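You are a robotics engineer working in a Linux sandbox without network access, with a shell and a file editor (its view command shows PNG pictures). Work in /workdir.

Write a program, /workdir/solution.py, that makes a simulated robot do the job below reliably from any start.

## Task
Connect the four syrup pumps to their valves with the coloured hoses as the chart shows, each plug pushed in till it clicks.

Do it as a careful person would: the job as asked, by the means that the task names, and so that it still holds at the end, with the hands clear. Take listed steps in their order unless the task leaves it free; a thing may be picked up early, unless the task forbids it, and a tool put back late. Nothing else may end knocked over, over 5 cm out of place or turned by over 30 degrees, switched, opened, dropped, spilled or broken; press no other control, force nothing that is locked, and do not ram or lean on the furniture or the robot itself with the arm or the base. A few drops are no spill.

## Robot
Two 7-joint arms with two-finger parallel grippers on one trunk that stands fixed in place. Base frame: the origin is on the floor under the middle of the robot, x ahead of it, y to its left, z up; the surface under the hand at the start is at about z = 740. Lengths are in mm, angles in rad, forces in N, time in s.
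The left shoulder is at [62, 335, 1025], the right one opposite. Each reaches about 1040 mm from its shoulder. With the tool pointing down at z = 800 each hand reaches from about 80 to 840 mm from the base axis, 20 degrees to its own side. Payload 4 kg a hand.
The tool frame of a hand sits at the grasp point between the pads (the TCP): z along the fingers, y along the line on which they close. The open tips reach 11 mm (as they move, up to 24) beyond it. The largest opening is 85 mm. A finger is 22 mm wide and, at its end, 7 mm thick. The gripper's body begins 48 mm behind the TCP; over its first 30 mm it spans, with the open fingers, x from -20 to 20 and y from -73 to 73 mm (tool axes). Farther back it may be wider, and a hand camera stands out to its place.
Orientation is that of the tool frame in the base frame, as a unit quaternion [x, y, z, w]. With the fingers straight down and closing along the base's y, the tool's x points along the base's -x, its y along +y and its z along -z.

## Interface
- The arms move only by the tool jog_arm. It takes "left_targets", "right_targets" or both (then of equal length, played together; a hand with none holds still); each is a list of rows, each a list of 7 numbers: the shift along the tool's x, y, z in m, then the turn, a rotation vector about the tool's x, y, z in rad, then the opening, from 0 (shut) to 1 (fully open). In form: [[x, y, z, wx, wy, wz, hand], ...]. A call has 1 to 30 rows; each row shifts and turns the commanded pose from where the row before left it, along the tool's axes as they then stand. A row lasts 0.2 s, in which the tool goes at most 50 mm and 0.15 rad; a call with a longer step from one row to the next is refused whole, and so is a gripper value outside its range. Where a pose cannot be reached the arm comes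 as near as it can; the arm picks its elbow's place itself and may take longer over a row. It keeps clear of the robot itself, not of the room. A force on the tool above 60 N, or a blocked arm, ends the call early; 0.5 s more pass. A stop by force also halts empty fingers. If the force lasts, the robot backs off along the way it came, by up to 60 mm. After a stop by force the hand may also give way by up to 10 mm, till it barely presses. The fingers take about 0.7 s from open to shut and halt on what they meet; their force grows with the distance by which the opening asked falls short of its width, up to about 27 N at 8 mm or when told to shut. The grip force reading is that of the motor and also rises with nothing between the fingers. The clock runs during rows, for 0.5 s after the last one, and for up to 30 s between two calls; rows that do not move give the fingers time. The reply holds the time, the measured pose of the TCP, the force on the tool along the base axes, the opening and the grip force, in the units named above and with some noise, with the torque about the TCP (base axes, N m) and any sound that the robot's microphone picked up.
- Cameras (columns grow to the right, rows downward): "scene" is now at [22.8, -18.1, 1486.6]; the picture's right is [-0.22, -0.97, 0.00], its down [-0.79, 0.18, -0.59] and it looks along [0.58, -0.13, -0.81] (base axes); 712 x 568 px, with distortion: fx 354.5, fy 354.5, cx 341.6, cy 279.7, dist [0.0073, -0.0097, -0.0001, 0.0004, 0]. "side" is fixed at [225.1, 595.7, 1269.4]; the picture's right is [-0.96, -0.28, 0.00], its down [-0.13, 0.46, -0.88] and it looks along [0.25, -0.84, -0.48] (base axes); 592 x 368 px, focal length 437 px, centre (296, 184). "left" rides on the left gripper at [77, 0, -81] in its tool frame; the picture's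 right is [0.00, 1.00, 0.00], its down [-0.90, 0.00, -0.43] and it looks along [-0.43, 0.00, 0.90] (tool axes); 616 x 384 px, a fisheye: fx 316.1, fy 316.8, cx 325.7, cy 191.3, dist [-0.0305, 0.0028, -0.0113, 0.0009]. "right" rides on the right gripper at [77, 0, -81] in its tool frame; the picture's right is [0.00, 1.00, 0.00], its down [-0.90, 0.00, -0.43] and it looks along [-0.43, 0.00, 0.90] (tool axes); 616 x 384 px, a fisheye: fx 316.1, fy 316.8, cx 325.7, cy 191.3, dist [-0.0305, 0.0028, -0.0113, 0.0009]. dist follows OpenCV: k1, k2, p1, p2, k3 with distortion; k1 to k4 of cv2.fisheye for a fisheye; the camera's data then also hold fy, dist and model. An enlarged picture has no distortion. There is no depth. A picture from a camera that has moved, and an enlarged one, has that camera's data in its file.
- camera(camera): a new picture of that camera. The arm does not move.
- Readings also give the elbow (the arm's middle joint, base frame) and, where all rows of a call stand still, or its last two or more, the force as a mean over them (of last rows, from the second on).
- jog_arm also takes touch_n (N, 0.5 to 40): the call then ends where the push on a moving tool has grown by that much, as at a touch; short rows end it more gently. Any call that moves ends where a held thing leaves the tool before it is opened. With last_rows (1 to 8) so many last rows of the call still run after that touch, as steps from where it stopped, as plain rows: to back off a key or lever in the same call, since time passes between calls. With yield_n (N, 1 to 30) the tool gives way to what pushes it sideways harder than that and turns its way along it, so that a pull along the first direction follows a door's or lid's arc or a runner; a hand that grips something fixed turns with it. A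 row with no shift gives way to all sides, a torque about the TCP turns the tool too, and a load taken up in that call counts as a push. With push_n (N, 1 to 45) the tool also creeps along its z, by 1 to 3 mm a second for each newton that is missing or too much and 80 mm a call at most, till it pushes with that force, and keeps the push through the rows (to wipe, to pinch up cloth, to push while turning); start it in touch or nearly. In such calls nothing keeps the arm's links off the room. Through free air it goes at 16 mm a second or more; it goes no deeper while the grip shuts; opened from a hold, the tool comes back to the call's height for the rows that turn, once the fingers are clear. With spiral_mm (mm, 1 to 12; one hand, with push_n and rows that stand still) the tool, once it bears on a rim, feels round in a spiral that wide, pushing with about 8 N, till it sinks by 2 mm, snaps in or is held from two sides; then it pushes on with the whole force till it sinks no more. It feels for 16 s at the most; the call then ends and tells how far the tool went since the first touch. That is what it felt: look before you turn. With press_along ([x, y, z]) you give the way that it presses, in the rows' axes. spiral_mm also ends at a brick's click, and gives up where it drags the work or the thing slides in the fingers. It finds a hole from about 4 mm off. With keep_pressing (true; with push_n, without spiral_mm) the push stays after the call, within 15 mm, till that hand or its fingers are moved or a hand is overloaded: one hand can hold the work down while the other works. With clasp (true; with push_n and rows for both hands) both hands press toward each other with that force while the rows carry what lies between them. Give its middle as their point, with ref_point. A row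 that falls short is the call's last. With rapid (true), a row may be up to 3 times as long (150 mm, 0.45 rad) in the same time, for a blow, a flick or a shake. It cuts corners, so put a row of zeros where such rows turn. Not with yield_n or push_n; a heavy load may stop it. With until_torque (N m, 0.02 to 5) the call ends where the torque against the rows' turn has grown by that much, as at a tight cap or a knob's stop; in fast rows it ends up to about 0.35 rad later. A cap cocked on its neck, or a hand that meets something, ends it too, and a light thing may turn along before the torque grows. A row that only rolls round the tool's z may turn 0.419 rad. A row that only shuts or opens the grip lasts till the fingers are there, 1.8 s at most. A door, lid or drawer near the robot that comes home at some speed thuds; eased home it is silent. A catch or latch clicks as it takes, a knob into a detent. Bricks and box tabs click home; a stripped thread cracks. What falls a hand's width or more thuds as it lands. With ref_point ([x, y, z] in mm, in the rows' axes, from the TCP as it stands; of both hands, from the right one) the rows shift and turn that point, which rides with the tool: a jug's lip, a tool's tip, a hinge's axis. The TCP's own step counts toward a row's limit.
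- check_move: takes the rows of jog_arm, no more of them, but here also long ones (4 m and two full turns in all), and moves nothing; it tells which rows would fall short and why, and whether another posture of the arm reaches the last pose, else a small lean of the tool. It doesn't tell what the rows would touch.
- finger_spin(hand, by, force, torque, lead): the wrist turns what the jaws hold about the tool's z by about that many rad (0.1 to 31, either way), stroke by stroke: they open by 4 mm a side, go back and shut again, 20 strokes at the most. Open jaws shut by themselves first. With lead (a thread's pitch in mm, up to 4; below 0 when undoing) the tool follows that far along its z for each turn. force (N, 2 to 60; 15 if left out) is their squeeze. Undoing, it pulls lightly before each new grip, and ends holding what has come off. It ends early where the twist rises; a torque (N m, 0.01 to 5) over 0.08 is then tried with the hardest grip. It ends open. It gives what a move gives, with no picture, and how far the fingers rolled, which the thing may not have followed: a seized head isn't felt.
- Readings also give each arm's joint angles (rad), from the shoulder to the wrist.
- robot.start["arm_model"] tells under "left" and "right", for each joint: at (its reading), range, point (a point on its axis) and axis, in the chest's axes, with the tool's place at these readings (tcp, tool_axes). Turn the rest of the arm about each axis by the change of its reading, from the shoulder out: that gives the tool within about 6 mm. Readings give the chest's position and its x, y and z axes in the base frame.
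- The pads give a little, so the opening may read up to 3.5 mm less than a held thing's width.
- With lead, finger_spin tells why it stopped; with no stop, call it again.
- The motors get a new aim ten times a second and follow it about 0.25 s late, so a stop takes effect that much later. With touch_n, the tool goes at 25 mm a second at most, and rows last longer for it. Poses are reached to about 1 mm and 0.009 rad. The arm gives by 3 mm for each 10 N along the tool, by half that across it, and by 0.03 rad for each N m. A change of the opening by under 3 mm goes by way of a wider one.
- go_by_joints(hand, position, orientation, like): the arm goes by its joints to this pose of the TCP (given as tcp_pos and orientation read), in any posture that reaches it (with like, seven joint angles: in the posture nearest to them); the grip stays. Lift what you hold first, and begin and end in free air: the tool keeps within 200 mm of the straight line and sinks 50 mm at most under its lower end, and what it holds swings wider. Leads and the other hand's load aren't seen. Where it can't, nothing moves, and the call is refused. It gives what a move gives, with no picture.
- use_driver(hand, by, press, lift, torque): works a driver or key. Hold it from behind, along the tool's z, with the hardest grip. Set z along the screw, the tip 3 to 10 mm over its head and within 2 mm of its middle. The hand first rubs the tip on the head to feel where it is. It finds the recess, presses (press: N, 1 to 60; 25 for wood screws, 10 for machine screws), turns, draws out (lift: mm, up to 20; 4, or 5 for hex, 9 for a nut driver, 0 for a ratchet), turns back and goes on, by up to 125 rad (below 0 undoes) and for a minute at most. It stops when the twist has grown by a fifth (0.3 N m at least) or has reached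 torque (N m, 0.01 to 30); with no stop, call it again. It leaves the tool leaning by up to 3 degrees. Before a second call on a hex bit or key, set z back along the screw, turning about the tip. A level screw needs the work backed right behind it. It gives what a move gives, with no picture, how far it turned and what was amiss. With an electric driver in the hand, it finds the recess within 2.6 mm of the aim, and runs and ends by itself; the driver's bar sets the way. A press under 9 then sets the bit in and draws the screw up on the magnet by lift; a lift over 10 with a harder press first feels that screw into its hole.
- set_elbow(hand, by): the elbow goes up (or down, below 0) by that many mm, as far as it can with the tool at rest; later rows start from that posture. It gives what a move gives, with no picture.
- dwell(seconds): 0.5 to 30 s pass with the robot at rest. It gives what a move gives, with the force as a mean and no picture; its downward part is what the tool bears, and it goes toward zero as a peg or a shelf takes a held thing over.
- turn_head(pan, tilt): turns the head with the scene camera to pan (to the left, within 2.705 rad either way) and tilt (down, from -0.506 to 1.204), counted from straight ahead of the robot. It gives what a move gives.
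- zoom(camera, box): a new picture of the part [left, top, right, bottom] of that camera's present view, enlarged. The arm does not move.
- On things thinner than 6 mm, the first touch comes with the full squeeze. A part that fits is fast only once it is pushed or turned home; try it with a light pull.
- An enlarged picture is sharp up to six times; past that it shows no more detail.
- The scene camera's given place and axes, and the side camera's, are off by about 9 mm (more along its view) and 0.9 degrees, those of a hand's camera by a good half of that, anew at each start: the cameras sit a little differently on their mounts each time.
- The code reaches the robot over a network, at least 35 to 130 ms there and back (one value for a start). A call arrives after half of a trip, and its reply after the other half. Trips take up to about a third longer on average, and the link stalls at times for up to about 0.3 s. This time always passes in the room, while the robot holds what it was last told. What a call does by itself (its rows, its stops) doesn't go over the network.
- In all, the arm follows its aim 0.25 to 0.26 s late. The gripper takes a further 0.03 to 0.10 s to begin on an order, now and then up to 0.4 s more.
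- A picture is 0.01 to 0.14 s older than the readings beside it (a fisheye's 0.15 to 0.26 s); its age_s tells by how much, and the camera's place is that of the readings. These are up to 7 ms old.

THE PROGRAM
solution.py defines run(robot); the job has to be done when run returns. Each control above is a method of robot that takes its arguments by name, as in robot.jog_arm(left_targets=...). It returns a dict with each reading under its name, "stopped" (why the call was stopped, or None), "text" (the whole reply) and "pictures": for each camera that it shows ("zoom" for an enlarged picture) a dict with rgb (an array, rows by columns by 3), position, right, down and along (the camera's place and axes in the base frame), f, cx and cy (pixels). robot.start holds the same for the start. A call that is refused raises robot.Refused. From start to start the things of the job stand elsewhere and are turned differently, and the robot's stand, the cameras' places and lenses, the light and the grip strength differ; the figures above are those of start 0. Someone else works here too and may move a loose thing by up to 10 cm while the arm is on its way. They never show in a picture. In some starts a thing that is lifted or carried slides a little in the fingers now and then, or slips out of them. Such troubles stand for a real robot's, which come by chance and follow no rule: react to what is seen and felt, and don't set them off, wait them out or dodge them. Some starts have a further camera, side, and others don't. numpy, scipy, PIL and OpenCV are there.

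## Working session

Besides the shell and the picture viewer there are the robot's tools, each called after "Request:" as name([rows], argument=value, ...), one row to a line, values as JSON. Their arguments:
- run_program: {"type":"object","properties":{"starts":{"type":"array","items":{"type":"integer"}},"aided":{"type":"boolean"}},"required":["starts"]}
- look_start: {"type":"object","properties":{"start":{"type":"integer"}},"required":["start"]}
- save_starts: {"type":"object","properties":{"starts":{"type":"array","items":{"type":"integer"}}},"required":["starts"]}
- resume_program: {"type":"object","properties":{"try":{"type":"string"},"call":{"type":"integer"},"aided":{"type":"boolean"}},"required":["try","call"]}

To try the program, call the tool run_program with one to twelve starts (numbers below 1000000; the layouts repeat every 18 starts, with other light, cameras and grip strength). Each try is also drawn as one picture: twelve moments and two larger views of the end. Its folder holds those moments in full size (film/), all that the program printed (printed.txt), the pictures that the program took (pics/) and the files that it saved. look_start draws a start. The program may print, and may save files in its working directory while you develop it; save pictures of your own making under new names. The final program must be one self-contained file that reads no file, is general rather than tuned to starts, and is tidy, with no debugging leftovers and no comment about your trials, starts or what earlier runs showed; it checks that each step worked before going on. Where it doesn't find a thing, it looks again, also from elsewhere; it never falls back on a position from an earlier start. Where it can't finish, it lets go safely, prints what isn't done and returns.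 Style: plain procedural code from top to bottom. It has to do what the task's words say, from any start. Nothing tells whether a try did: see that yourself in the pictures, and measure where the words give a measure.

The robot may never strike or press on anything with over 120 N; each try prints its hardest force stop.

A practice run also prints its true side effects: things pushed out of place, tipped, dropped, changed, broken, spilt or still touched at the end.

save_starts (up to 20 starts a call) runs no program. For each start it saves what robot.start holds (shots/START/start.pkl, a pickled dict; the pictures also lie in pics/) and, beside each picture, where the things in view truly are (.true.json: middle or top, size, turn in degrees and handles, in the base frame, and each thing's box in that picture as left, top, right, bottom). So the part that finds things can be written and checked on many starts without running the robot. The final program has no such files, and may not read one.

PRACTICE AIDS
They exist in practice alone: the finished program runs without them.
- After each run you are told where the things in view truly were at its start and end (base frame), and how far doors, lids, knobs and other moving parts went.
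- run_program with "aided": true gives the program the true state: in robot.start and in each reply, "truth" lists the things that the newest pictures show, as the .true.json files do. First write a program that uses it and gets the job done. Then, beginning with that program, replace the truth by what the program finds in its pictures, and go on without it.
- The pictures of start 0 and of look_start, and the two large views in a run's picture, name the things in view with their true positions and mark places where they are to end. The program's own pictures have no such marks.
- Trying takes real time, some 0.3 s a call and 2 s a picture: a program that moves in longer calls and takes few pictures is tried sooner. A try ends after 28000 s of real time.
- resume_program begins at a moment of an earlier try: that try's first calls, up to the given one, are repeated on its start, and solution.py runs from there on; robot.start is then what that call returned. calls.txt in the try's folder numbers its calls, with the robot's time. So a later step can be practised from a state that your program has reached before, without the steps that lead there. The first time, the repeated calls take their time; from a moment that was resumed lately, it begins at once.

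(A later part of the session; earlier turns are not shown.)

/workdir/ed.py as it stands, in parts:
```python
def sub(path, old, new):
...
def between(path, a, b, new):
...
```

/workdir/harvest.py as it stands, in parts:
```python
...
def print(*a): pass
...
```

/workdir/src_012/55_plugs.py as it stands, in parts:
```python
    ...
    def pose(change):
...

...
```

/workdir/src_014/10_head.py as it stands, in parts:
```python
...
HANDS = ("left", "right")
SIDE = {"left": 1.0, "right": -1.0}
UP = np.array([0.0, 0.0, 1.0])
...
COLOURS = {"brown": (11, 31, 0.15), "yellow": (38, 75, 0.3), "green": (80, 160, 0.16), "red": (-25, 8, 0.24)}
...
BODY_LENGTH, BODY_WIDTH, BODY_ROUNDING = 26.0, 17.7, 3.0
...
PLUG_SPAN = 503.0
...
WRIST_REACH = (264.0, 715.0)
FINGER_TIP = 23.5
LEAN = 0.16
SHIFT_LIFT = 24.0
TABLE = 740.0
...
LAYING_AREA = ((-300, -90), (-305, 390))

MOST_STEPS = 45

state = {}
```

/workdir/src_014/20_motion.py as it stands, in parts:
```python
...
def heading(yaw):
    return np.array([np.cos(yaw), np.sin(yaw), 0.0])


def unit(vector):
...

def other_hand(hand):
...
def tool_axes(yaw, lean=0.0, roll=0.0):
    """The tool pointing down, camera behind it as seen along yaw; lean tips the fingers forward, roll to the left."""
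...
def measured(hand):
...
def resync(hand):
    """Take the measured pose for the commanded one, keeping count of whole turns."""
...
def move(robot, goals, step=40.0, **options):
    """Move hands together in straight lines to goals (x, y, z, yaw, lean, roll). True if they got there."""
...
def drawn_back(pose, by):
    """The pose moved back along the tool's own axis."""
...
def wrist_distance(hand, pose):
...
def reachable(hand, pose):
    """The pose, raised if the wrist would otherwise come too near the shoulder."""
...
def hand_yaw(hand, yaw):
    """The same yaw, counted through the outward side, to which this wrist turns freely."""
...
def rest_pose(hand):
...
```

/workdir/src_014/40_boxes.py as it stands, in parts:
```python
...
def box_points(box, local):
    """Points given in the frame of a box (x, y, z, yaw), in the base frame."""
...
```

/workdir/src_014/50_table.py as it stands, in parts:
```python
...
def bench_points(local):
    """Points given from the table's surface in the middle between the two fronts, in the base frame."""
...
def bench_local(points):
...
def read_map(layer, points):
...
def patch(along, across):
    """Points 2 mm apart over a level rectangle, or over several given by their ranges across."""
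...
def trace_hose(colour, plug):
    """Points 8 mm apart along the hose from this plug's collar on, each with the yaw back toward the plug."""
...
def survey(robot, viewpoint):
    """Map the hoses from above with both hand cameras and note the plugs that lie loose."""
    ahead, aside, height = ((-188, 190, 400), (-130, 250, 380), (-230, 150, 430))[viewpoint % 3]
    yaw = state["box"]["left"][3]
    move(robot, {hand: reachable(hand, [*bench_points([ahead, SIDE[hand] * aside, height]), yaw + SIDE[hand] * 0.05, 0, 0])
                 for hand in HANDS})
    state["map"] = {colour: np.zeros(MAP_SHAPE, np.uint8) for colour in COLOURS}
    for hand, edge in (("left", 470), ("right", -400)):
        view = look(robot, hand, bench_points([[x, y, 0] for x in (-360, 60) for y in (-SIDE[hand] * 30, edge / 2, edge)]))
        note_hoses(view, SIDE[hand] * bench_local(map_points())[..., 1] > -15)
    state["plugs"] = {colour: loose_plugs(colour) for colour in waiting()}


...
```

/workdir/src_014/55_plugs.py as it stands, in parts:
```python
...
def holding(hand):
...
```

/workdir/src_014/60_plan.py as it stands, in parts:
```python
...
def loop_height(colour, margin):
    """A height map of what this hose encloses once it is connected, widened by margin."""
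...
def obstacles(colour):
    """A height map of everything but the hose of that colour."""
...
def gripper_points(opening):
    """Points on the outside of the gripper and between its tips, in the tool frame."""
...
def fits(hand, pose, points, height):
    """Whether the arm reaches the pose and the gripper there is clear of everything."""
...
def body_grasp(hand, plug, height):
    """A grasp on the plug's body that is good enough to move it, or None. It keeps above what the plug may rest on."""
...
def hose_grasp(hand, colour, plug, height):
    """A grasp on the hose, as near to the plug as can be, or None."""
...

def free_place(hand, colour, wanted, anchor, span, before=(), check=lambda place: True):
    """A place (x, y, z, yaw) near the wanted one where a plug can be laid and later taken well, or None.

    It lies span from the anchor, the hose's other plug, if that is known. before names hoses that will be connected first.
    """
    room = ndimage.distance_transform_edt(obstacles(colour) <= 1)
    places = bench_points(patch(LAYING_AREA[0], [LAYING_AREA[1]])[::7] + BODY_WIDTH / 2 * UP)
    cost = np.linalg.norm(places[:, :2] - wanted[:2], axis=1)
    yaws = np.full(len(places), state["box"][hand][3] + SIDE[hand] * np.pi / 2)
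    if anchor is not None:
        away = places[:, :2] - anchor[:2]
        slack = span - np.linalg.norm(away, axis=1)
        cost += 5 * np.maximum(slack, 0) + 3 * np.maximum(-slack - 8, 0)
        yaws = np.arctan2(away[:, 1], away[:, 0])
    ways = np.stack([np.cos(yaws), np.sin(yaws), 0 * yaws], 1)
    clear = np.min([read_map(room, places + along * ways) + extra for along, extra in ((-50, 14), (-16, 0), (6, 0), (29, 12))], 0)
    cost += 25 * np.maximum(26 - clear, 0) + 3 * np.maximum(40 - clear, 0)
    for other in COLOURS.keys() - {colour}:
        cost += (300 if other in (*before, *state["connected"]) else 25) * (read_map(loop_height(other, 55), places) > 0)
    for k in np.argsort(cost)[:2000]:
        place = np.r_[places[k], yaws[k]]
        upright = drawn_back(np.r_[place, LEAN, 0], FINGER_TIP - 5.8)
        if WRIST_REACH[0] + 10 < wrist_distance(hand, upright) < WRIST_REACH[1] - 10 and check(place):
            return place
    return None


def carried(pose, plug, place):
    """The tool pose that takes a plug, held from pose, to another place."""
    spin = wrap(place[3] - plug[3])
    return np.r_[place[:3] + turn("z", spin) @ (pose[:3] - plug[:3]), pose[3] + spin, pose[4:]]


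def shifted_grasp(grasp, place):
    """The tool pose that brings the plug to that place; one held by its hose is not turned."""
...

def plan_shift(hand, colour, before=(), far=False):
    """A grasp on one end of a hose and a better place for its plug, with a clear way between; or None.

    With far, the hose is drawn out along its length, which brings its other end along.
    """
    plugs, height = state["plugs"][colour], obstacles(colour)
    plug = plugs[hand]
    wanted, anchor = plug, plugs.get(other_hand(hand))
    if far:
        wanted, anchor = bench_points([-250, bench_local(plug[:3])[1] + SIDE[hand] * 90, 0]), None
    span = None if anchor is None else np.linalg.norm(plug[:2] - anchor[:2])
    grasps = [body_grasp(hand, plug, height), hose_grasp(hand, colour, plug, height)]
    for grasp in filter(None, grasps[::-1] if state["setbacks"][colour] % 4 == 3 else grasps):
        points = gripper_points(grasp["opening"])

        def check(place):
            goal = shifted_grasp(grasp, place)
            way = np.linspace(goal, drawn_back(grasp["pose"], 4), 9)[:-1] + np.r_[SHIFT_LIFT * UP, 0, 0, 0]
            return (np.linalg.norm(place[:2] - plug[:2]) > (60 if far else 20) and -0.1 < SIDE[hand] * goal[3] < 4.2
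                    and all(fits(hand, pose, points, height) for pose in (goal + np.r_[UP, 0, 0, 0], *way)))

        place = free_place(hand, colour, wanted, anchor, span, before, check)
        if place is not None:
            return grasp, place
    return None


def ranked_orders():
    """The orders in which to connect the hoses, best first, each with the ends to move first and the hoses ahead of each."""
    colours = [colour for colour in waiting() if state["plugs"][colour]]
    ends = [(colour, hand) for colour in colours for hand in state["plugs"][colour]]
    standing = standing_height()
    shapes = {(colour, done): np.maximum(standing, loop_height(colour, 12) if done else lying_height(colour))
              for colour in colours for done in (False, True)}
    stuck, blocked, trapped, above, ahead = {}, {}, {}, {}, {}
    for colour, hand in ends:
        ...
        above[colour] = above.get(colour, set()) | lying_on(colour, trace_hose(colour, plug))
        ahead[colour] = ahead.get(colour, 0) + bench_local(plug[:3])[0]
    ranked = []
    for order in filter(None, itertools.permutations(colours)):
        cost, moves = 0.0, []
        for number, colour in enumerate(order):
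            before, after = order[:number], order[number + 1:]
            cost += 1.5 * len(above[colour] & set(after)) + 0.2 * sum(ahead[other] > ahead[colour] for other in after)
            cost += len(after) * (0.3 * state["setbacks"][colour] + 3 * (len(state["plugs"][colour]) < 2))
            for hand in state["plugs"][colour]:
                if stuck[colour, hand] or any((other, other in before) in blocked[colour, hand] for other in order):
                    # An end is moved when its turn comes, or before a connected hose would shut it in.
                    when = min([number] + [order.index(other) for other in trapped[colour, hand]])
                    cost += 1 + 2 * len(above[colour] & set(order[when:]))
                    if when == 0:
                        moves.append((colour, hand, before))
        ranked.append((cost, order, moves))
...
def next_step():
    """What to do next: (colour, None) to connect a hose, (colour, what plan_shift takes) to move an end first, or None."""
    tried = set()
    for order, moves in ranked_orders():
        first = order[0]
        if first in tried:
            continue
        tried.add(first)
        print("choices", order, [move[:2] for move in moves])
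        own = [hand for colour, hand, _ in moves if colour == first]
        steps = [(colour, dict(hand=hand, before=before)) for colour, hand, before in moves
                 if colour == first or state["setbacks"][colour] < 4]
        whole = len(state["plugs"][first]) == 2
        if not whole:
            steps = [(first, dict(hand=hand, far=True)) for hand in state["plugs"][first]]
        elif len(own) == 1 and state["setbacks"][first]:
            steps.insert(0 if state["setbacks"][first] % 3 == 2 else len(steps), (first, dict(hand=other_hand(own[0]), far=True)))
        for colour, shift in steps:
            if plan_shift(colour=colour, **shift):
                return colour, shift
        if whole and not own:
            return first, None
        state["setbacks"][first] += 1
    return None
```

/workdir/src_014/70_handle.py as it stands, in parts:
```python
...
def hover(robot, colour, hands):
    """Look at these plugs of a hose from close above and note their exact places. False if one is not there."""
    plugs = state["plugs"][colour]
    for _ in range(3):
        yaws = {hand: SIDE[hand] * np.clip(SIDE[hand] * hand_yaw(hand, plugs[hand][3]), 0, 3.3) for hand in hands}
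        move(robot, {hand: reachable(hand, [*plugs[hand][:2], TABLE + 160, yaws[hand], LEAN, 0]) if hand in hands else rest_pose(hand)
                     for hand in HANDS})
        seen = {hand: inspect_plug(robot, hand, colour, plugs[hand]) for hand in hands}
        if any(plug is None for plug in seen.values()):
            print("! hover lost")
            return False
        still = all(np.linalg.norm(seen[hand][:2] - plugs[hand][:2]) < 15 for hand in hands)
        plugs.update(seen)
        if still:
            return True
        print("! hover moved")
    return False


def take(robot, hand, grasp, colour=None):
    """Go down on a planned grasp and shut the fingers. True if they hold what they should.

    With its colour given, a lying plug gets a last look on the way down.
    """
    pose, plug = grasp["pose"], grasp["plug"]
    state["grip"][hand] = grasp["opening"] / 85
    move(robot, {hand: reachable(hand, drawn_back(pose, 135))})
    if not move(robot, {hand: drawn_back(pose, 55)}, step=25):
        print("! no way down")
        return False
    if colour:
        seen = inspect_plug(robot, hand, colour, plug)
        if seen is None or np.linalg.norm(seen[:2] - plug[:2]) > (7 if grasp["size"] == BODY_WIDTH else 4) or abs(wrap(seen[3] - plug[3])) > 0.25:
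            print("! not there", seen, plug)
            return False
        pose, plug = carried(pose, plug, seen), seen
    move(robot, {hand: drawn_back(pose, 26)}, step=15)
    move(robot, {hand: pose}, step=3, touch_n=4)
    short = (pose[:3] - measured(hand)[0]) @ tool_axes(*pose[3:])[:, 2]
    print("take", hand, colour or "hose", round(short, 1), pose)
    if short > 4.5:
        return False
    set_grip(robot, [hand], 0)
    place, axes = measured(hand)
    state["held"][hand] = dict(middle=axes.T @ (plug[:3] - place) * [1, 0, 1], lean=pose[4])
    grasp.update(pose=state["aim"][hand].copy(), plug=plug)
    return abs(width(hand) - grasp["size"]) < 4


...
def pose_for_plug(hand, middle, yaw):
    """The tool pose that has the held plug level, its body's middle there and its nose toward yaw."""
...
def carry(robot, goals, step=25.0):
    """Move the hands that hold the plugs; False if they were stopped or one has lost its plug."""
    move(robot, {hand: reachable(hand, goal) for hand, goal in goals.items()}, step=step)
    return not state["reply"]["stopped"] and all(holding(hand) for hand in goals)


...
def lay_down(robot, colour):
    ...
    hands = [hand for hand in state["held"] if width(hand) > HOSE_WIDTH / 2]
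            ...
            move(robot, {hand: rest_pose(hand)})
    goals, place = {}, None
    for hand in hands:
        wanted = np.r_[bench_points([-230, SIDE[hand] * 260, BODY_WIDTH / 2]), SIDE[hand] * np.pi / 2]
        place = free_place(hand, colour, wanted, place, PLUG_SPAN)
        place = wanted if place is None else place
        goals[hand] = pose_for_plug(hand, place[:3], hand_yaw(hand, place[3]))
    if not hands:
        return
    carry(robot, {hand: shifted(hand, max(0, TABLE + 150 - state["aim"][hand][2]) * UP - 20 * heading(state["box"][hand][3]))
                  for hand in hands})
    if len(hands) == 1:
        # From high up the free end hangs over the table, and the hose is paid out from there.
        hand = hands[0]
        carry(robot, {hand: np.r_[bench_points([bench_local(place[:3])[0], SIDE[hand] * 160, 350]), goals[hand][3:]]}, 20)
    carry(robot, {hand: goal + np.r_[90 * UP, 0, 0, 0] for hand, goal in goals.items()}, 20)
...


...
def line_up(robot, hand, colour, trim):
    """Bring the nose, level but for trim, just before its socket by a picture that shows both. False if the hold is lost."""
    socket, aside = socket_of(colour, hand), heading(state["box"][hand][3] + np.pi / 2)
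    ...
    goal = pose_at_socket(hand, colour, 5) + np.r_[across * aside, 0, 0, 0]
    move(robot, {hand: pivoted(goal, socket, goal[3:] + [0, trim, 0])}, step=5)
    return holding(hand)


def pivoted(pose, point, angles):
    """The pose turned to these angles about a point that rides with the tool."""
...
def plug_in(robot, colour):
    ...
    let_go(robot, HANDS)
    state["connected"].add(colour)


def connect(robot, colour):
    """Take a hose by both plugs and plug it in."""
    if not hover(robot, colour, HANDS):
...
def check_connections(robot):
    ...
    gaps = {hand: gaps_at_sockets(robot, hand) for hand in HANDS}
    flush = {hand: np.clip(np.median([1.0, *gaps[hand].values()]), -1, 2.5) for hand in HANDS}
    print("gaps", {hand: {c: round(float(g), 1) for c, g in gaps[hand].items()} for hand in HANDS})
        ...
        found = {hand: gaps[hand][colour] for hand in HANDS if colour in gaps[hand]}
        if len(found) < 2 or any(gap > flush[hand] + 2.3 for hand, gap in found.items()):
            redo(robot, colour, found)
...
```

```bash
cd /workdir; cat > t37.py <<'E'
import re,glob,sys,numpy as np
np.set_printoptions(precision=1,suppress=True,linewidth=170)
for f in sorted(glob.glob(sys.argv[1]+'/log.txt')):
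    Q={'l':[],'r':[]}; n=0
    for l in open(f):
        m=re.match(r'(\d+) ',l)
        if m: n=int(m[1])
        m=re.match(r'\s+[\d.]+ ([lr]) .* ylr (\S+) .* q (\[.*\])',l)
        if m and n>3:
            s=1 if m[1]=='l' else -1
            y=(s*np.radians(float(m[2]))+1.0)%(2*np.pi)-1.0
            Q[m[1]].append(np.array(eval(m[3]))-[-0.2,0.4,-0.7,1.5,0.25,1.3,2.5-y])
    o=f[5:-8]
    for h in 'lr':
        q=np.array(Q[h]); o+=f' | {h} {np.abs(q).max(0)}'
    print(o)
E
python3 t37.py 'runs/01[34]_*'; python3 t36.py 014_start12 0 200 right | awk '{print}' | grep -n -B2 -A3 -E '\[-[23]\.' | head -30; grep -A4 go_by runs/014_start1[2-7]/log.txt | grep -E 'go_by|ylr' | head -12
```

```text
013_start2 | l [1.  0.5 0.7 0.8 0.9 0.8 1. ] | r [0.9 0.5 0.8 0.9 0.8 1.1 0.8]
013_start3 | l [0.8 0.8 0.5 1.5 0.7 0.7 0.6] | r [0.8 0.8 1.1 1.4 0.9 1.6 0.6]
013_start6 | l [1.1 0.8 0.6 1.5 0.7 0.8 0.6] | r [0.9 0.8 1.  1.5 1.1 0.9 0.6]
013_start9 | l [0.9 0.8 0.4 1.5 0.8 0.8 0.8] | r [0.9 0.6 0.9 0.9 1.1 0.9 0.7]
014_start12 | l [1.1 0.7 0.6 1.  0.7 0.8 0.8] | r [2.9 1.1 2.3 0.9 1.1 1.1 1.5]
014_start13 | l [0.9 0.8 0.6 1.4 0.7 0.9 0.6] | r [0.8 0.8 0.8 1.5 0.6 1.2 0.6]
014_start14 | l [1.1 0.8 0.7 1.5 0.7 1.1 0.8] | r [1.1 0.7 1.3 1.  1.1 1.2 1.4]
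014_start15 | l [0.9 0.6 0.6 0.7 0.7 0.8 0.9] | r [0.9 0.6 0.9 1.  0.9 1.1 0.9]
014_start16 | l [1.2 0.8 1.1 1.5 0.4 0.9 0.7] | r [0.9 0.7 0.8 0.9 0.9 1.  0.6]
014_start17 | l [0.8 0.7 0.7 1.1 1.  0.8 0.9] | r [0.9 0.7 0.8 0.9 0.8 0.9 0.7]
014_start22 | l [0.7 0.8 0.6 1.4 0.6 0.8 0.6] | r [0.7 0.8 0.6 1.4 0.6 0.8 0.6]
014_start23 | l [0.9 0.9 1.3 1.4 0.9 1.6 0.8] | r [0.9 0.8 1.  1.5 1.  1.2 0.6]
014_start24 | l [0.9 0.9 0.6 1.4 0.6 0.6 0.6] | r [0.8 0.8 0.7 1.3 1.  1.1 0.5]
014_start25 | l [1.1 0.8 0.9 1.5 0.7 1.  0.8] | r [2.9 1.2 2.4 0.9 1.1 1.2 1.9]
014_start26 | l [1.1 0.7 0.6 1.  0.7 0.7 0.8] | r [0.9 0.6 0.8 0.8 0.8 1.2 0.7]
014_start27 | l [1.  0.8 0.6 1.5 0.7 0.7 0.8] | r [1.3 0.7 1.5 1.  1.1 1.6 0.6]
33-152 move<survey<do_job           [ 401. -331. 1142.] -2 elbow [ 39. -90. 407.] [-1.06  0.27 -1.37  1.46  0.26  1.62  2.81]
34-155 move<hover<connect<do_job    [ 284. -324.  901.] -102 elbow [ 25. 194. 373.] [-1.78 -0.46 -1.57  2.31 -0.39  0.87  1.83]
35:166 move<take<connect<do_job     [ 291. -311.  822.] -101 elbow [128. 223. 331.] [-2.17 -0.64 -1.98  2.34 -0.65  0.75  2.04]
36:169 move<take<connect<do_job     [ 286. -318.  768.] -100 elbow [191. 219. 307.] [-2.35 -0.74 -2.21  2.41 -0.89  0.56  2.27]
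37-173 move<carry<bring_over<connec [ 275. -313.  890.] -100 elbow [ 21. 194. 375.] [-1.74 -0.46 -1.59  2.36 -0.41  0.83  1.82]
38:174 move<carry<bring_over<connec [ 518. -210.  886.] 0 elbow [175. 100. 372.] [-2.72 -0.49 -2.87  1.79 -0.15  0.74  3.06]
39:175 move<carry<bring_over<connec [ 537. -209.  805.] 0 elbow [235. 112. 330.] [-2.79 -0.66 -2.94  1.81 -0.18  0.55  3.08]
40:192 move<let_go<plug_in<connect  [ 564. -209.  836.] 0 elbow [234. 105. 336.] [-2.81 -0.65 -2.96  1.7  -0.13  0.67  3.05]
41:193 move<let_go<plug_in<connect  [ 551. -210.  931.] 0 elbow [176. 101. 365.] [-2.73 -0.49 -2.85  1.62 -0.14  0.91  3.06]
42:194 move<gaps_at_sockets<check_c [ 425. -342. 1066.] -11 elbow [ 56.  29. 418.] [-3.06 -0.14 -2.94  1.65 -0.02  1.35  3.06]
43:196 move<gaps_at_sockets<check_c [ 478. -328. 1039.] -9 elbow [109.  32. 404.] [-3.06 -0.27 -2.97  1.56 -0.03  1.3   3.06]
runs/014_start12/log.txt:2 go_by_joints [take_posture<do_job] {'hand': 'right'} wall 5
runs/014_start12/log.txt-     9.6 r [419.3, -350.0, 1070.1] ylr -11 0 -0 F [-0.1, 0.9, -0.1] w 85.3 g 0.1 q [-0.64, 0.18, -0.7, 1.63, 0.12, 1.37, 2.87]
runs/014_start12/log.txt-     10.6 r [420.5, -350.0, 1070.2] ylr -11 -0 0 F [-1.0, -0.4, -0.3] w 85.3 g 0.1 q [-0.64, 0.18, -0.69, 1.63, 0.11, 1.38, 2.88]
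runs/014_start14/log.txt:2 go_by_joints [take_posture<do_job] {'hand': 'right'} wall 8
runs/014_start14/log.txt-     10.7 r [419.8, -350.1, 1070.3] ylr -11 0 -0 F [-0.3, 0.5, 0.0] w 85.3 g 0.0 q [-0.64, 0.18, -0.7, 1.63, 0.12, 1.38, 2.87]
runs/014_start14/log.txt-     11.8 r [420.1, -350.4, 1069.5] ylr -12 -0 0 F [-0.2, -0.7, 0.1] w 85.3 g 0.0 q [-0.64, 0.18, -0.69, 1.63, 0.11, 1.37, 2.88]
runs/014_start16/log.txt:2 go_by_joints [take_posture<do_job] {'hand': 'right'} wall 6
runs/014_start16/log.txt-     10.4 r [419.9, -349.6, 1070.0] ylr -11 0 -0 F [-0.7, 0.1, 0.2] w 85.4 g 0.0 q [-0.65, 0.18, -0.7, 1.63, 0.12, 1.38, 2.87]
runs/014_start16/log.txt-     11.4 r [420.0, -351.1, 1069.9] ylr -12 -0 0 F [0.6, -0.2, -0.1] w 85.4 g 0.0 q [-0.65, 0.18, -0.7, 1.63, 0.11, 1.38, 2.88]Traceback (most recent call last):
  File "/workdir/t36.py", line 4, in <module>
    name,kw,r,who=cs[n]
                  ~~^^^
IndexError: list index out of range
```

```bash
cd /workdir; cat > t38.py <<'E'
import re,glob,sys,collections
C=collections.Counter()
for f in sorted(glob.glob(sys.argv[1]+'/log.txt')):
    who=''
    for l in open(f):
        m=re.match(r'(\d+) (\w+) \[(.*?)\]',l)
        if m: who=m[3]; n=m[1]
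        elif l.startswith("     [") and 'spiral' not in l and 'feel_for' not in who and 'zoom' not in l:
            C[who[:40],re.sub(r'[-\d.]+','#',l.strip())[:150], f[9:-8]]+=1
for k,v in sorted(C.items()): print(v,*k)
E
python3 t38.py 'runs/01[34]_*' | grep -v start25 | cut -c1-260 | head -40; grep -A8 '^129 ' runs/014_start25/log.txt | cut -c1-250
```

```text
1 move ['right hand out of reach, approached as far as the arm can: row # (row #: joint #, # at its end (# is at the shoulder); short by # mm and # rad)'] start12
1 move<gaps_at_sockets<check_connections<d ['left hand out of reach, approached as far as the arm can: row # (row #: joint # at its end (# is at the shoulder); short by # mm and # rad)'] start13
1 move<gaps_at_sockets<check_connections<d ['left hand out of reach, approached as far as the arm can: row # (row #: joint # at its end (# is at the shoulder); short by # mm and # rad)'] start14
1 move<gaps_at_sockets<check_connections<d ['left hand out of reach, approached as far as the arm can: row # (row #: joint # at its end (# is at the shoulder); short by # mm and # rad)'] start16
1 move<gaps_at_sockets<check_connections<d ['left hand out of reach, approached as far as the arm can: row # (row #: joint # at its end (# is at the shoulder); short by # mm and # rad)'] start22
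1 move<gaps_at_sockets<check_connections<d ['left hand out of reach, approached as far as the arm can: row # (row #: joint # at its end (# is at the shoulder); short by # mm and # rad)'] start23
1 move<gaps_at_sockets<check_connections<d ['left hand out of reach, approached as far as the arm can: row # (row #: joint # at its end (# is at the shoulder); short by # mm and # rad)'] start24
1 move<gaps_at_sockets<check_connections<d ['left hand out of reach, approached as far as the arm can: row # (row #: joint # at its end (# is at the shoulder); short by # mm and # rad)'] start27
1 move<gaps_at_sockets<check_connections<d ['left hand out of reach, approached as far as the arm can: row # (row #: joint # at its end (# is at the shoulder); short by # mm and # rad)'] start3
5 move<gaps_at_sockets<check_connections<d ['left hand out of reach, approached as far as the arm can: row # (row #: joint # at its end (# is at the shoulder); short by # mm and # rad)'] start6
6 move<gaps_at_sockets<check_connections<d ['left hand out of reach, approached as far as the arm can: row # (row #: joint # at its end (# is at the shoulder); short by # mm and # rad)'] start9
1 move<gaps_at_sockets<check_connections<d ['right hand out of reach, approached as far as the arm can: row # (row #: joint # at its end (# is at the shoulder); short by # mm and # rad)'] start13
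1 move<gaps_at_sockets<check_connections<d ['right hand out of reach, approached as far as the arm can: row # (row #: joint # at its end (# is at the shoulder); short by # mm and # rad)'] start22
1 move<gaps_at_sockets<check_connections<d ['right hand out of reach, approached as far as the arm can: row # (row #: joint # at its end (# is at the shoulder); short by # mm and # rad)'] start23
1 move<gaps_at_sockets<check_connections<d ['right hand out of reach, approached as far as the arm can: row # (row #: joint # at its end (# is at the shoulder); short by # mm and # rad)'] start3
2 move<gaps_at_sockets<check_connections<d ['right hand out of reach, approached as far as the arm can: row # (row #: joint #, # at its end (# is at the shoulder); short by # mm and # rad)'] start12
129 jog_arm [move<line_up<push_in<plug_in]  wall 314
     219.3 l [538.2, -62.0, 801.3] ylr 0 9 0 F [-0.5, -0.3, -1.1] w 18.1 g 29.8 q [0.45, 0.98, -0.59, 1.29, 0.74, 0.98, 1.92]
130 zoom [look<inspect_held<line_up<push_in] {'camera': 'left', 'box': [277, 285, 374, 345]} wall 315
>> nose 0.98
>> held left tipped 1.3 slid -0.7 aside 1.2
>> line up left [-0.   0.2 -0.2] -1.0
131 jog_arm [move<line_up<push_in<plug_in]  wall 319
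     220.8 l [549.0, -64.4, 802.2] ylr 1 8 -0 F [0.2, 0.9, -0.8] w 18.1 g 30.1 q [0.44, 1.01, -0.61, 1.22, 0.72, 1.03, 1.97]
132 jog_arm [move<slide<push_in<plug_in] {'touch_n': 6} wall 323
```

```bash
cd /workdir; grep -h "out of reach" runs/01[34]_*/log.txt | grep -v "joint 1" | cut -c1-220 | sort | uniq | awk 'NR%2==0' | head -12; grep -h '>> gaps' runs/014_*/log.txt | cut -c1-200
```

```text
     ['left hand out of reach, approached as far as the arm can: row 5 (row 5: joint 4 at its end (1 is at the shoulder); short by 16.0 mm and 0.017 rad)']
     ['left hand out of reach, approached as far as the arm can: row 5 (row 5: joint 4 at its end (1 is at the shoulder); short by 7.0 mm and 0.017 rad)']
     ['left hand out of reach, approached as far as the arm can: row 6 (row 6: joint 4 at its end (1 is at the shoulder); short by 17.0 mm and 0.017 rad)']
     ['left hand out of reach, approached as far as the arm can: row 6 (row 6: joint 4 at its end (1 is at the shoulder); short by 5.0 mm and 0.0 rad)']
     ['left hand out of reach, approached as far as the arm can: row 7 (row 7: joint 4 at its end (1 is at the shoulder); short by 17.0 mm and 0.017 rad)']
     ['left hand out of reach, approached as far as the arm can: row 7 (row 7: joint 4 at its end (1 is at the shoulder); short by 19.0 mm and 0.017 rad)']
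     ['left hand out of reach, approached as far as the arm can: row 7 (row 7: joint 4 at its end (1 is at the shoulder); short by 9.0 mm and 0.017 rad)']
     ['right hand out of reach, approached as far as the arm can: row 1 (row 1: joint 3, 7 at its end (1 is at the shoulder); short by 12.0 mm and 0.017 rad)']
     ['right hand out of reach, approached as far as the arm can: row 11 (row 11: joint 4 at its end (1 is at the shoulder); short by 23.0 mm and 0.017 rad)']
     ['right hand out of reach, approached as far as the arm can: row 11 (row 11: joint 4 at its end (1 is at the shoulder); short by 5.0 mm and 0.0 rad)']
>> gaps {'left': {'brown': 1.2, 'yellow': 1.8, 'green': 1.6, 'red': 1.4}, 'right': {'brown': 2.4, 'yellow': 4.2, 'green': 3.8, 'red': 3.4}}
>> gaps {'left': {'brown': 1.2, 'yellow': 1.8, 'green': 1.6, 'red': 2.0}, 'right': {'brown': 2.6, 'yellow': 2.8, 'green': 2.6, 'red': 2.8}}
>> gaps {'left': {'brown': 2.0, 'yellow': 2.2, 'green': 2.0, 'red': 2.0}, 'right': {'brown': 1.0, 'yellow': 2.2, 'green': 1.4, 'red': 1.4}}
>> gaps {'left': {'brown': 1.4, 'yellow': 1.8, 'green': 1.8, 'red': 1.6}, 'right': {'brown': 2.0, 'yellow': 3.8, 'green': 2.8, 'red': 2.0}}
>> gaps {'left': {'brown': 1.2, 'yellow': 2.2, 'green': 3.2, 'red': 3.2}, 'right': {'brown': 1.6, 'yellow': 2.4, 'green': 2.6, 'red': 1.8}}
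>> gaps {'left': {'brown': 1.6, 'yellow': 1.8, 'green': 1.4, 'red': 1.4}, 'right': {'brown': 2.0, 'yellow': 2.8, 'green': 2.0, 'red': 2.0}}
>> gaps {'left': {'brown': 2.0, 'yellow': 3.4, 'green': 1.8, 'red': 1.6}, 'right': {'brown': 1.6, 'yellow': 2.8, 'green': 2.4, 'red': 2.2}}
>> gaps {'left': {'brown': 2.2, 'yellow': 2.8, 'green': 2.8, 'red': 2.4}, 'right': {'brown': 0.8, 'yellow': 1.4, 'green': 1.2, 'red': 1.0}}
>> gaps {'left': {'brown': 3.0, 'yellow': 2.6, 'green': 2.6, 'red': 2.2}, 'right': {'brown': 1.4, 'yellow': 2.2, 'green': 2.0, 'red': 2.0}}
>> gaps {'left': {'red': 2.4}, 'right': {'red': 4.4}}
>> gaps {'left': {'red': 2.2}, 'right': {'red': 4.0}}
>> gaps {'left': {'brown': 2.4, 'red': 2.4}, 'right': {'brown': 2.0, 'red': 2.0}}
>> gaps {'left': {'brown': 2.0, 'yellow': 1.8, 'green': 1.8, 'red': 2.0}, 'right': {'brown': 1.8, 'yellow': 2.4, 'green': 1.8, 'red': 1.6}}
>> gaps {'left': {'brown': 0.8, 'yellow': 2.2, 'green': 1.0, 'red': 1.6}, 'right': {'brown': 1.8, 'yellow': 2.4, 'green': 2.0, 'red': 2.2}}
>> gaps {'left': {'brown': 0.8, 'yellow': 1.2, 'green': 0.6, 'red': 1.4}, 'right': {'brown': 1.8, 'yellow': 2.6, 'green': 2.4, 'red': 3.4}}
```

```bash
cd /workdir; python3 t34.py 014_start23; cat lib.py | head -60
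```

```text
import glob, json, pickle, os, sys
exec(''.join(open(f).read() for f in sorted(glob.glob('/workdir/src/[0-9]*.py'))))
from PIL import Image
np.set_printoptions(precision=2, suppress=True, linewidth=170)
def loadpic(path):
    p = json.load(open(path[:-4] + '.json')); p['rgb'] = np.array(Image.open(path).convert('RGB')); return p
def save(name, ims, cols=4):
    ims = [np.dstack([i]*3) if i.ndim == 2 else i for i in ims]
    h = max(i.shape[0] for i in ims); w = max(i.shape[1] for i in ims)
    W = np.zeros((h*((len(ims)+cols-1)//cols), w*min(cols, len(ims)), 3), np.uint8)
    for k, i in enumerate(ims): W[k//cols*h:k//cols*h+i.shape[0], k%cols*w:k%cols*w+i.shape[1]] = i
    Image.fromarray(W).save('/workdir/v/' + name + '.png')

def calls(run):
    d = sorted(glob.glob(f'/workdir/runs/{run}*'))[0] if not os.path.isdir(run) else run
    f = open(d + '/calls.pkl', 'rb'); out = []
    while True:
        try: name, kw, r, who = pickle.load(f)
        except EOFError: return out
        r['pictures'] = {c: dict(p, rgb=cv2.imdecode(p['rgb'], 1)) for c, p in r['pictures'].items()}
        out.append((name, kw, r, who))
PAL={'brown':(120,70,30),'yellow':(230,210,0),'green':(0,160,0),'red':(230,0,0)}
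def draw():
    im=np.full(MAP_SHAPE+(3,),200,np.uint8)
    for c,m in state['map'].items(): im[m>0]=PAL[c]
    return im
def px(p): q=bench_local(np.array(p[:3]))[:2]-MAP_CORNER; return int(round(q[1])),int(round(q[0]))
class Stop(Exception): pass
class Replay:
    """feeds recorded replies"""
    class Refused(Exception): pass
    def __init__(s,cs,until): s.cs=cs; s.start=cs[0][2]; s.n=0; s.until=until
    def __getattr__(s,name):
        def call(**kw):
            s.n+=1
            if s.n>s.until: raise Stop
            assert s.cs[s.n][0]==name,(s.n,name,s.cs[s.n][0],s.cs[s.n][3])
            return s.cs[s.n][2]
        return call
def replay(cs,until):
    try: run(Replay(cs,until))
    except Stop: pass
def harvested(run, kind):
    out = [d for d in pickle.load(open(f'/workdir/data/{run}.pkl', 'rb')) if d['kind'] == kind]
    big = lambda v: dict(v, rgb=cv2.imdecode(v['rgb'], 1))
    for d in out:
        if 'view' in d: d['view'] = big(d['view'])
        if 'sightings' in d: d['sightings'] = [(big(v), p) for v, p in d['sightings']]
        d['run'] = run
    return out
import builtins
P = builtins.print
def print(*a): pass
```

View /workdir/v/s.png

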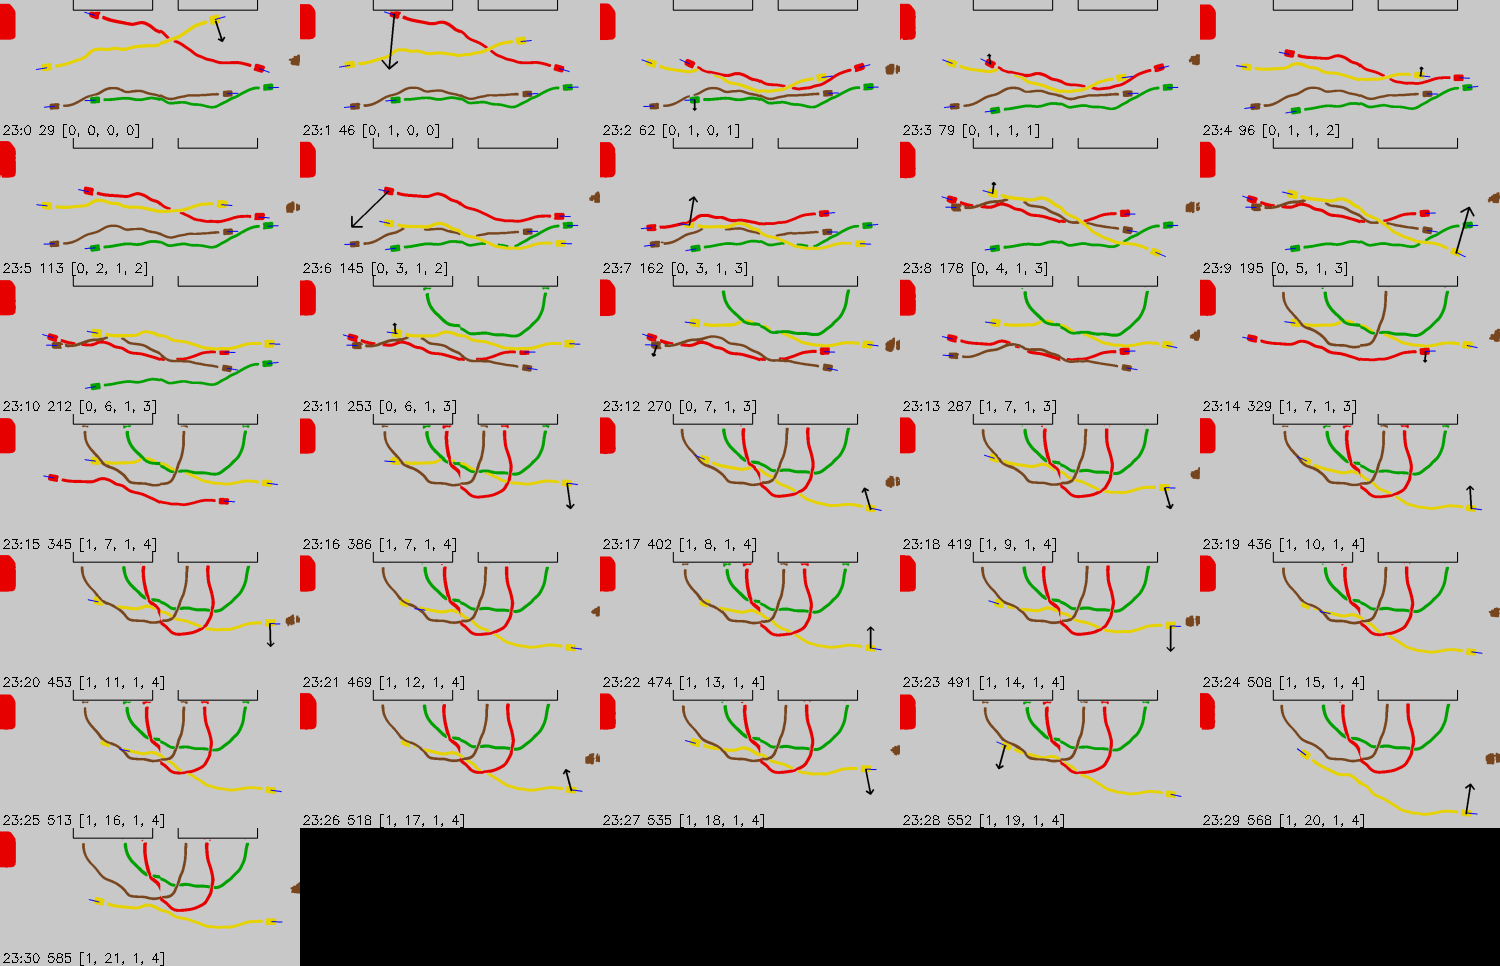

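```bash
cd /workdir; cat > e40.py <<'E'
from ed import *
# posture
between('src/20_motion.py','def take_posture(robot, hand):',None,'''def strayed(hand, pose, slack):
    """Whether the arm's joints are far from the posture meant for this pose, or its elbow has swung over to the inside."""
    joints = np.array(state["reply"][hand + "_joint angles"])
    return joints[1] < -0.1 or np.abs(joints - posture(hand, pose))[::2].max() > slack


def posture(hand, pose):
    """Joint angles with the elbow out, from which the wrist is free to turn between this pose and the sockets."""
    return [-0.3, 0.5, -0.7, 1.5, 0.3, 1.3, 2.55 - SIDE[hand] * pose[3]]


def take_posture(robot, hand, pose):
    """Go by the joints to a pose high in free air, ending with the elbow out."""
    orientation = Rotation.from_matrix(tool_axes(*pose[3:])).as_quat().tolist()
    with contextlib.suppress(robot.Refused):
        state["reply"] = robot.go_by_joints(hand=hand, position=pose[:3].tolist(), orientation=orientation, like=posture(hand, pose))
        state["aim"][hand] = pose
        resync(hand)


def travel(robot, goals):
    """Move empty hands through free air. An arm that gets into a poor posture on the way is set right from higher up."""
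    move(robot, goals)
    for hand, goal in goals.items():
        if strayed(hand, goal, 1.7):
            print("! strayed", hand)
            high = reachable(hand, [*goal[:2], max(goal[2], TABLE + 280), *goal[3:]])
            move(robot, {hand: high})
            take_posture(robot, hand, high)
            move(robot, {hand: goal})


def rest(robot, hands):
    travel(robot, {hand: rest_pose(hand) for hand in hands})
''')
E
cat ed.py; grep -n "rest_pose\|take_posture" src/*.py
```

```text
def sub(path, old, new):
    s=open(path).read(); assert s.count(old)==1,(path,old[:40],s.count(old)); open(path,'w').write(s.replace(old,new))
def between(path, a, b, new):
    s=open(path).read(); i=s.index(a); j=len(s) if b is None else s.index(b,i); open(path,'w').write(s[:i]+new+s[j:])
src/20_motion.py:135:def rest_pose(hand):
src/20_motion.py:139:def take_posture(robot, hand):
src/20_motion.py:141:    goal = rest_pose(hand)
src/40_boxes.py:125:    move(robot, {other_hand(hand): rest_pose(other_hand(hand))})
src/45_chart.py:70:    move(robot, {"right": rest_pose("right")})
src/55_plugs.py:144:    move(robot, {other_hand(hand): rest_pose(other_hand(hand)),
src/70_handle.py:10:        move(robot, {hand: reachable(hand, [*plugs[hand][:2], TABLE + 160, yaws[hand], LEAN, 0]) if hand in hands else rest_pose(hand)
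src/70_handle.py:126:            move(robot, {hand: rest_pose(hand)})
src/70_handle.py:271:    move(robot, {hand: rest_pose(hand) for hand in HANDS})
src/90_main.py:22:        take_posture(robot, hand)
src/90_main.py:60:    move(robot, {hand: rest_pose(hand) for hand in HANDS})
```

```bash
cd /workdir; grep -h "go_by_joints" runs/01[234]_*/log.txt | cut -d' ' -f2-5 | sort | uniq -c
cat > e40.py <<'E'
from ed import *
between('src/20_motion.py','def take_posture(robot, hand):',None,'''def posture(hand, pose):
    """Joint angles with the elbow out, from which the wrist is free to turn between this pose and the sockets."""
    return np.array([-0.3, 0.5, -0.7, 1.5, 0.3, 1.3, 2.55 - SIDE[hand] * pose[3]])


def take_posture(robot, hand, pose):
    """Go by the joints to a pose high in free air, ending with the elbow out."""
    orientation = Rotation.from_matrix(tool_axes(*pose[3:])).as_quat()
    with contextlib.suppress(robot.Refused):
        state["reply"] = robot.go_by_joints(hand=hand, position=pose[:3].tolist(), orientation=orientation.tolist(),
                                            like=posture(hand, pose).tolist())
        state["aim"][hand] = pose
        resync(hand)


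def travel(robot, goals):
    """Move empty hands through free air. An elbow that swings over to the inside on the way is set right from higher up."""
    move(robot, goals)
    for hand, goal in goals.items():
        joints = np.array(state["reply"][hand + "_joint angles"])
        if joints[1] < -0.1 or np.abs(joints - posture(hand, goal))[::2].max() > 1.7:
            print("! strayed", hand)
            high = reachable(hand, [*goal[:2], max(goal[2], TABLE + 280), *goal[3:]])
            move(robot, {hand: high})
            take_posture(robot, hand, high)
            move(robot, {hand: goal})


def rest(robot, hands):
    travel(robot, {hand: rest_pose(hand) for hand in hands})
''')
sub('src/40_boxes.py','move(robot, {other_hand(hand): rest_pose(other_hand(hand))})','rest(robot, [other_hand(hand)])')
sub('src/45_chart.py','move(robot, {"right": rest_pose("right")})','rest(robot, ["right"])')
sub('src/55_plugs.py','''    move(robot, {other_hand(hand): rest_pose(other_hand(hand)),
                 hand: np.r_[box_points(box, [camera[0] - 16, 0, 215]), box[3], 0, 0]})''','''    travel(robot, {other_hand(hand): rest_pose(other_hand(hand)),
                   hand: np.r_[box_points(box, [camera[0] - 16, 0, 215]), box[3], 0, 0]})''')
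sub('src/50_table.py','''    move(robot, {hand: reachable(hand, [*bench_points([ahead, SIDE[hand] * aside, height]), yaw + SIDE[hand] * 0.05, 0, 0])
                 for hand in HANDS})''','''    travel(robot, {hand: reachable(hand, [*bench_points([ahead, SIDE[hand] * aside, height]), yaw + SIDE[hand] * 0.05, 0, 0])
                   for hand in HANDS})''')
H='src/70_handle.py'
sub(H,'''        yaws = {hand: SIDE[hand] * np.clip(SIDE[hand] * hand_yaw(hand, plugs[hand][3]), 0, 3.3) for hand in hands}
        move(robot, {hand: reachable(hand, [*plugs[hand][:2], TABLE + 160, yaws[hand], LEAN, 0]) if hand in hands else rest_pose(hand)
                     for hand in HANDS})
''','''        goals = {hand: rest_pose(hand) for hand in HANDS}
        for hand in hands:
            yaw = SIDE[hand] * np.clip(SIDE[hand] * hand_yaw(hand, plugs[hand][3]), 0, 3.3)
            goals[hand] = reachable(hand, [*plugs[hand][:2], TABLE + 160, yaw, LEAN, 0])
        travel(robot, goals)
''')
sub(H,'    move(robot, {hand: reachable(hand, drawn_back(pose, 135))})','    travel(robot, {hand: reachable(hand, drawn_back(pose, 135))})')
sub(H,'            move(robot, {hand: rest_pose(hand)})','            rest(robot, [hand])')
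sub(H,'    move(robot, {hand: rest_pose(hand) for hand in HANDS})','    rest(robot, HANDS)')
sub(H,'''    """Move the hands that hold the plugs; False if they were stopped or one has lost its plug."""
    move(robot, {hand: reachable(hand, goal) for hand, goal in goals.items()}, step=step)
    return not state["reply"]["stopped"] and all(holding(hand) for hand in goals)''','''    """Move the hands that hold the plugs; False if they did not get there or one has lost its plug."""
    arrived = move(robot, {hand: reachable(hand, goal) for hand, goal in goals.items()}, step=step)
    return arrived and all(holding(hand) for hand in goals)''')
sub(H,'''by a picture that shows both. False if the hold is lost."""''','''by a picture that shows both. True if it is there."""''')
sub(H,'''    move(robot, {hand: pivoted(goal, socket, goal[3:] + [0, trim, 0])}, step=5)
    return holding(hand)''','''    goal = pivoted(goal, socket, goal[3:] + [0, trim, 0])
    return carry(robot, {hand: goal}, 5) and np.linalg.norm(measured(hand)[0] - goal[:3]) < 4''')
sub(H,'''np.clip(np.median([1.0, *gaps[hand].values()]), -1, 2.5)''','''np.clip(np.median([2.0, *gaps[hand].values()]), 0, 3.5)''')
sub(H,'flush[hand] + 2.3','flush[hand] + 3')
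sub(H,'''    state["connected"].add(colour)


def connect''','''    state["connected"].add(colour)
    state["setbacks"] = dict.fromkeys(COLOURS, 0)


def connect''')
M='src/90_main.py'
sub(M,'''        take_posture(robot, hand)
''','''        take_posture(robot, hand, rest_pose(hand))
''')
sub(M,'    move(robot, {hand: rest_pose(hand) for hand in HANDS})','    rest(robot, HANDS)')
sub('src/10_head.py','MOST_STEPS = 45','MOST_STEPS = 70')

P='src/60_plan.py'
between(P,'def free_place(','def carried(','''def awkwardness(colour, places, yaws, before):
    """How hard it will be to take plugs that lie like this. before names hoses that will be connected first."""
    free = obstacles(colour) <= 1
    room = ndimage.distance_transform_edt(free) - ndimage.distance_transform_edt(~free)
    clear = np.min([read_map(room, places + along * heading(yaws)) + extra
                    for along, extra in ((-50, 14), (-16, 0), (6, 0), (29, 12))], 0)
    cost = 25 * np.maximum(26 - clear, 0) + 3 * np.maximum(40 - clear, 0)
    for other in COLOURS.keys() - {colour}:
        cost += (300 if other in (*before, *state["connected"]) else 25) * (read_map(loop_height(other, 55), places) > 0)
    return cost


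def free_place(hand, colour, wanted, anchor, span, before=(), drag=False, check=lambda place: True):
    """A place (x, y, z, yaw) near the wanted one where a plug can be laid and later taken well, or None.

    The anchor is the hose's other plug, span away. It is to stay where it is; with drag, it is to follow to a free place.
    """
    places = bench_points(patch(LAYING_AREA[0], [LAYING_AREA[1]])[::7] + BODY_WIDTH / 2 * UP)
    away = places[:, :2] - anchor[:2]
    yaws = np.arctan2(away[:, 1], away[:, 0])
    cost = np.linalg.norm(places[:, :2] - wanted[:2], axis=1) + awkwardness(colour, places, yaws, before)
    if drag:
        ends = places - span * heading(yaws)
        local = bench_local(ends)[:, :2]
        outside = np.linalg.norm(local - np.clip(local, *np.transpose(LAYING_AREA)), axis=1)
        cost += 0.5 * awkwardness(colour, ends, yaws + np.pi, before) + 0.5 * outside ** 2
    else:
        slack = span - np.linalg.norm(away, axis=1)
        cost += 5 * np.maximum(slack, 0) + 3 * np.maximum(-slack - 8, 0)
    for k in np.argsort(cost)[:2000]:
        place = np.r_[places[k], yaws[k]]
        upright = drawn_back(np.r_[place, LEAN, 0], FINGER_TIP - 5.8)
        if WRIST_REACH[0] + 10 < wrist_distance(hand, upright) < WRIST_REACH[1] - 10 and check(place):
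            return place
    return None


''')
between(P,'def plan_shift(','def ranked_orders','''def far_end(colour, hand):
    """Where the other plug of the hose lies; if it is not seen, where the hose leads."""
    plugs = state["plugs"][colour]
    if len(plugs) == 2:
        return plugs[other_hand(hand)][:3]
    path = np.vstack([plugs[hand][:3] - heading(plugs[hand][3]), trace_hose(colour, plugs[hand])[:, :3]])
    return plugs[hand][:3] + PLUG_SPAN * unit((path[-1] - plugs[hand][:3]) * [1, 1, 0])


def plan_shift(hand, colour, before=(), drag=False):
    """A grasp on one end of a hose and a better place for its plug, with a clear way between; or None.

    With drag, the hose is pulled or pushed along its length to free its other end.
    """
    plug, anchor, height = state["plugs"][colour][hand], far_end(colour, hand), obstacles(colour)
    grasps = [body_grasp(hand, plug, height), hose_grasp(hand, colour, plug, height)]
    for grasp in filter(None, grasps[::-1] if state["setbacks"][colour] % 4 == 3 and not drag else grasps):
        points = gripper_points(grasp["opening"])
        least = 60 if drag else 20 + 0.2 * np.linalg.norm(grasp["pose"][:2] - plug[:2])

        def check(place):
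            goal = shifted_grasp(grasp, place)
            way = np.linspace(goal, drawn_back(grasp["pose"], 4), 9)[:-1] + np.r_[SHIFT_LIFT * UP, 0, 0, 0]
            return (np.linalg.norm(place[:2] - plug[:2]) > least and -0.1 < SIDE[hand] * goal[3] < 4.2
                    and all(fits(hand, pose, points, height) for pose in (goal + np.r_[UP, 0, 0, 0], *way)))

        place = free_place(hand, colour, plug, anchor, np.linalg.norm(plug[:2] - anchor[:2]), before, drag, check)
        if place is not None:
            return grasp, place
    return None


''')
sub(P,'(0.3 * state["setbacks"][colour] + 3','(0.6 * max(0, state["setbacks"][colour] - 3) + 3')
sub(P,'state["setbacks"][colour] < 4]','state["setbacks"][colour] < 6]')
sub(P,'dict(hand=hand, far=True)','dict(hand=hand, drag=True)')
sub(P,'''dict(hand=other_hand(own[0]), far=True)))''','''dict(hand=other_hand(own[0]), drag=True)))''')
sub('src/20_motion.py','''    return np.array([np.cos(yaw), np.sin(yaw), 0.0])''','''    return np.stack([np.cos(yaw), np.sin(yaw), np.zeros_like(yaw)], -1)''')
sub(H,'''    goals, place = {}, None
    for hand in hands:
        wanted = np.r_[bench_points([-230, SIDE[hand] * 260, BODY_WIDTH / 2]), SIDE[hand] * np.pi / 2]
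        place = free_place(hand, colour, wanted, place, PLUG_SPAN)
        place = wanted if place is None else place
        goals[hand] = pose_for_plug(hand, place[:3], hand_yaw(hand, place[3]))
    if not hands:
        return
''','''    if not hands:
        return
    ends = {hand: np.r_[bench_points([-250, SIDE[hand] * PLUG_SPAN / 2, BODY_WIDTH / 2]), SIDE[hand] * np.pi / 2] for hand in HANDS}
    for hand in hands:
        place = free_place(hand, colour, ends[hand], ends[other_hand(hand)], PLUG_SPAN, drag=hand == hands[0])
        ends[hand] = ends[hand] if place is None else place
    goals = {hand: pose_for_plug(hand, ends[hand][:3], hand_yaw(hand, ends[hand][3])) for hand in hands}
''')
sub(H,'bench_local(place[:3])[0], SIDE[hand] * 160','bench_local(ends[hand][:3])[0], SIDE[hand] * 160')
E
python3 e40.py; sed -n '/^def lay_down/,/^# ---/p' src/70_handle.py
```

```text
      7 go_by_joints [take_posture<do_job] {'hand': 'right'}
      4 go_by_joints [take_posture<prepare] {'hand': 'right'}
def lay_down(robot, colour):
    """Put the hose back on the table, stretched out, with the hands that still hold it."""
    hands = [hand for hand in state["held"] if width(hand) > HOSE_WIDTH / 2]
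    print("! lay down", hands)
    for hand in HANDS:
        if hand not in hands:
            let_go(robot, [hand])
            rest(robot, [hand])
    if not hands:
        return
    ends = {hand: np.r_[bench_points([-250, SIDE[hand] * PLUG_SPAN / 2, BODY_WIDTH / 2]), SIDE[hand] * np.pi / 2] for hand in HANDS}
    for hand in hands:
        place = free_place(hand, colour, ends[hand], ends[other_hand(hand)], PLUG_SPAN, drag=hand == hands[0])
        ends[hand] = ends[hand] if place is None else place
    goals = {hand: pose_for_plug(hand, ends[hand][:3], hand_yaw(hand, ends[hand][3])) for hand in hands}
    carry(robot, {hand: shifted(hand, max(0, TABLE + 150 - state["aim"][hand][2]) * UP - 20 * heading(state["box"][hand][3]))
                  for hand in hands})
    if len(hands) == 1:
        # From high up the free end hangs over the table, and the hose is paid out from there.
        hand = hands[0]
        carry(robot, {hand: np.r_[bench_points([bench_local(ends[hand][:3])[0], SIDE[hand] * 160, 350]), goals[hand][3:]]}, 20)
    carry(robot, {hand: goal + np.r_[90 * UP, 0, 0, 0] for hand, goal in goals.items()}, 20)
    set_down(robot, goals)


# ---------------------------------------------------------------- plugging in
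```

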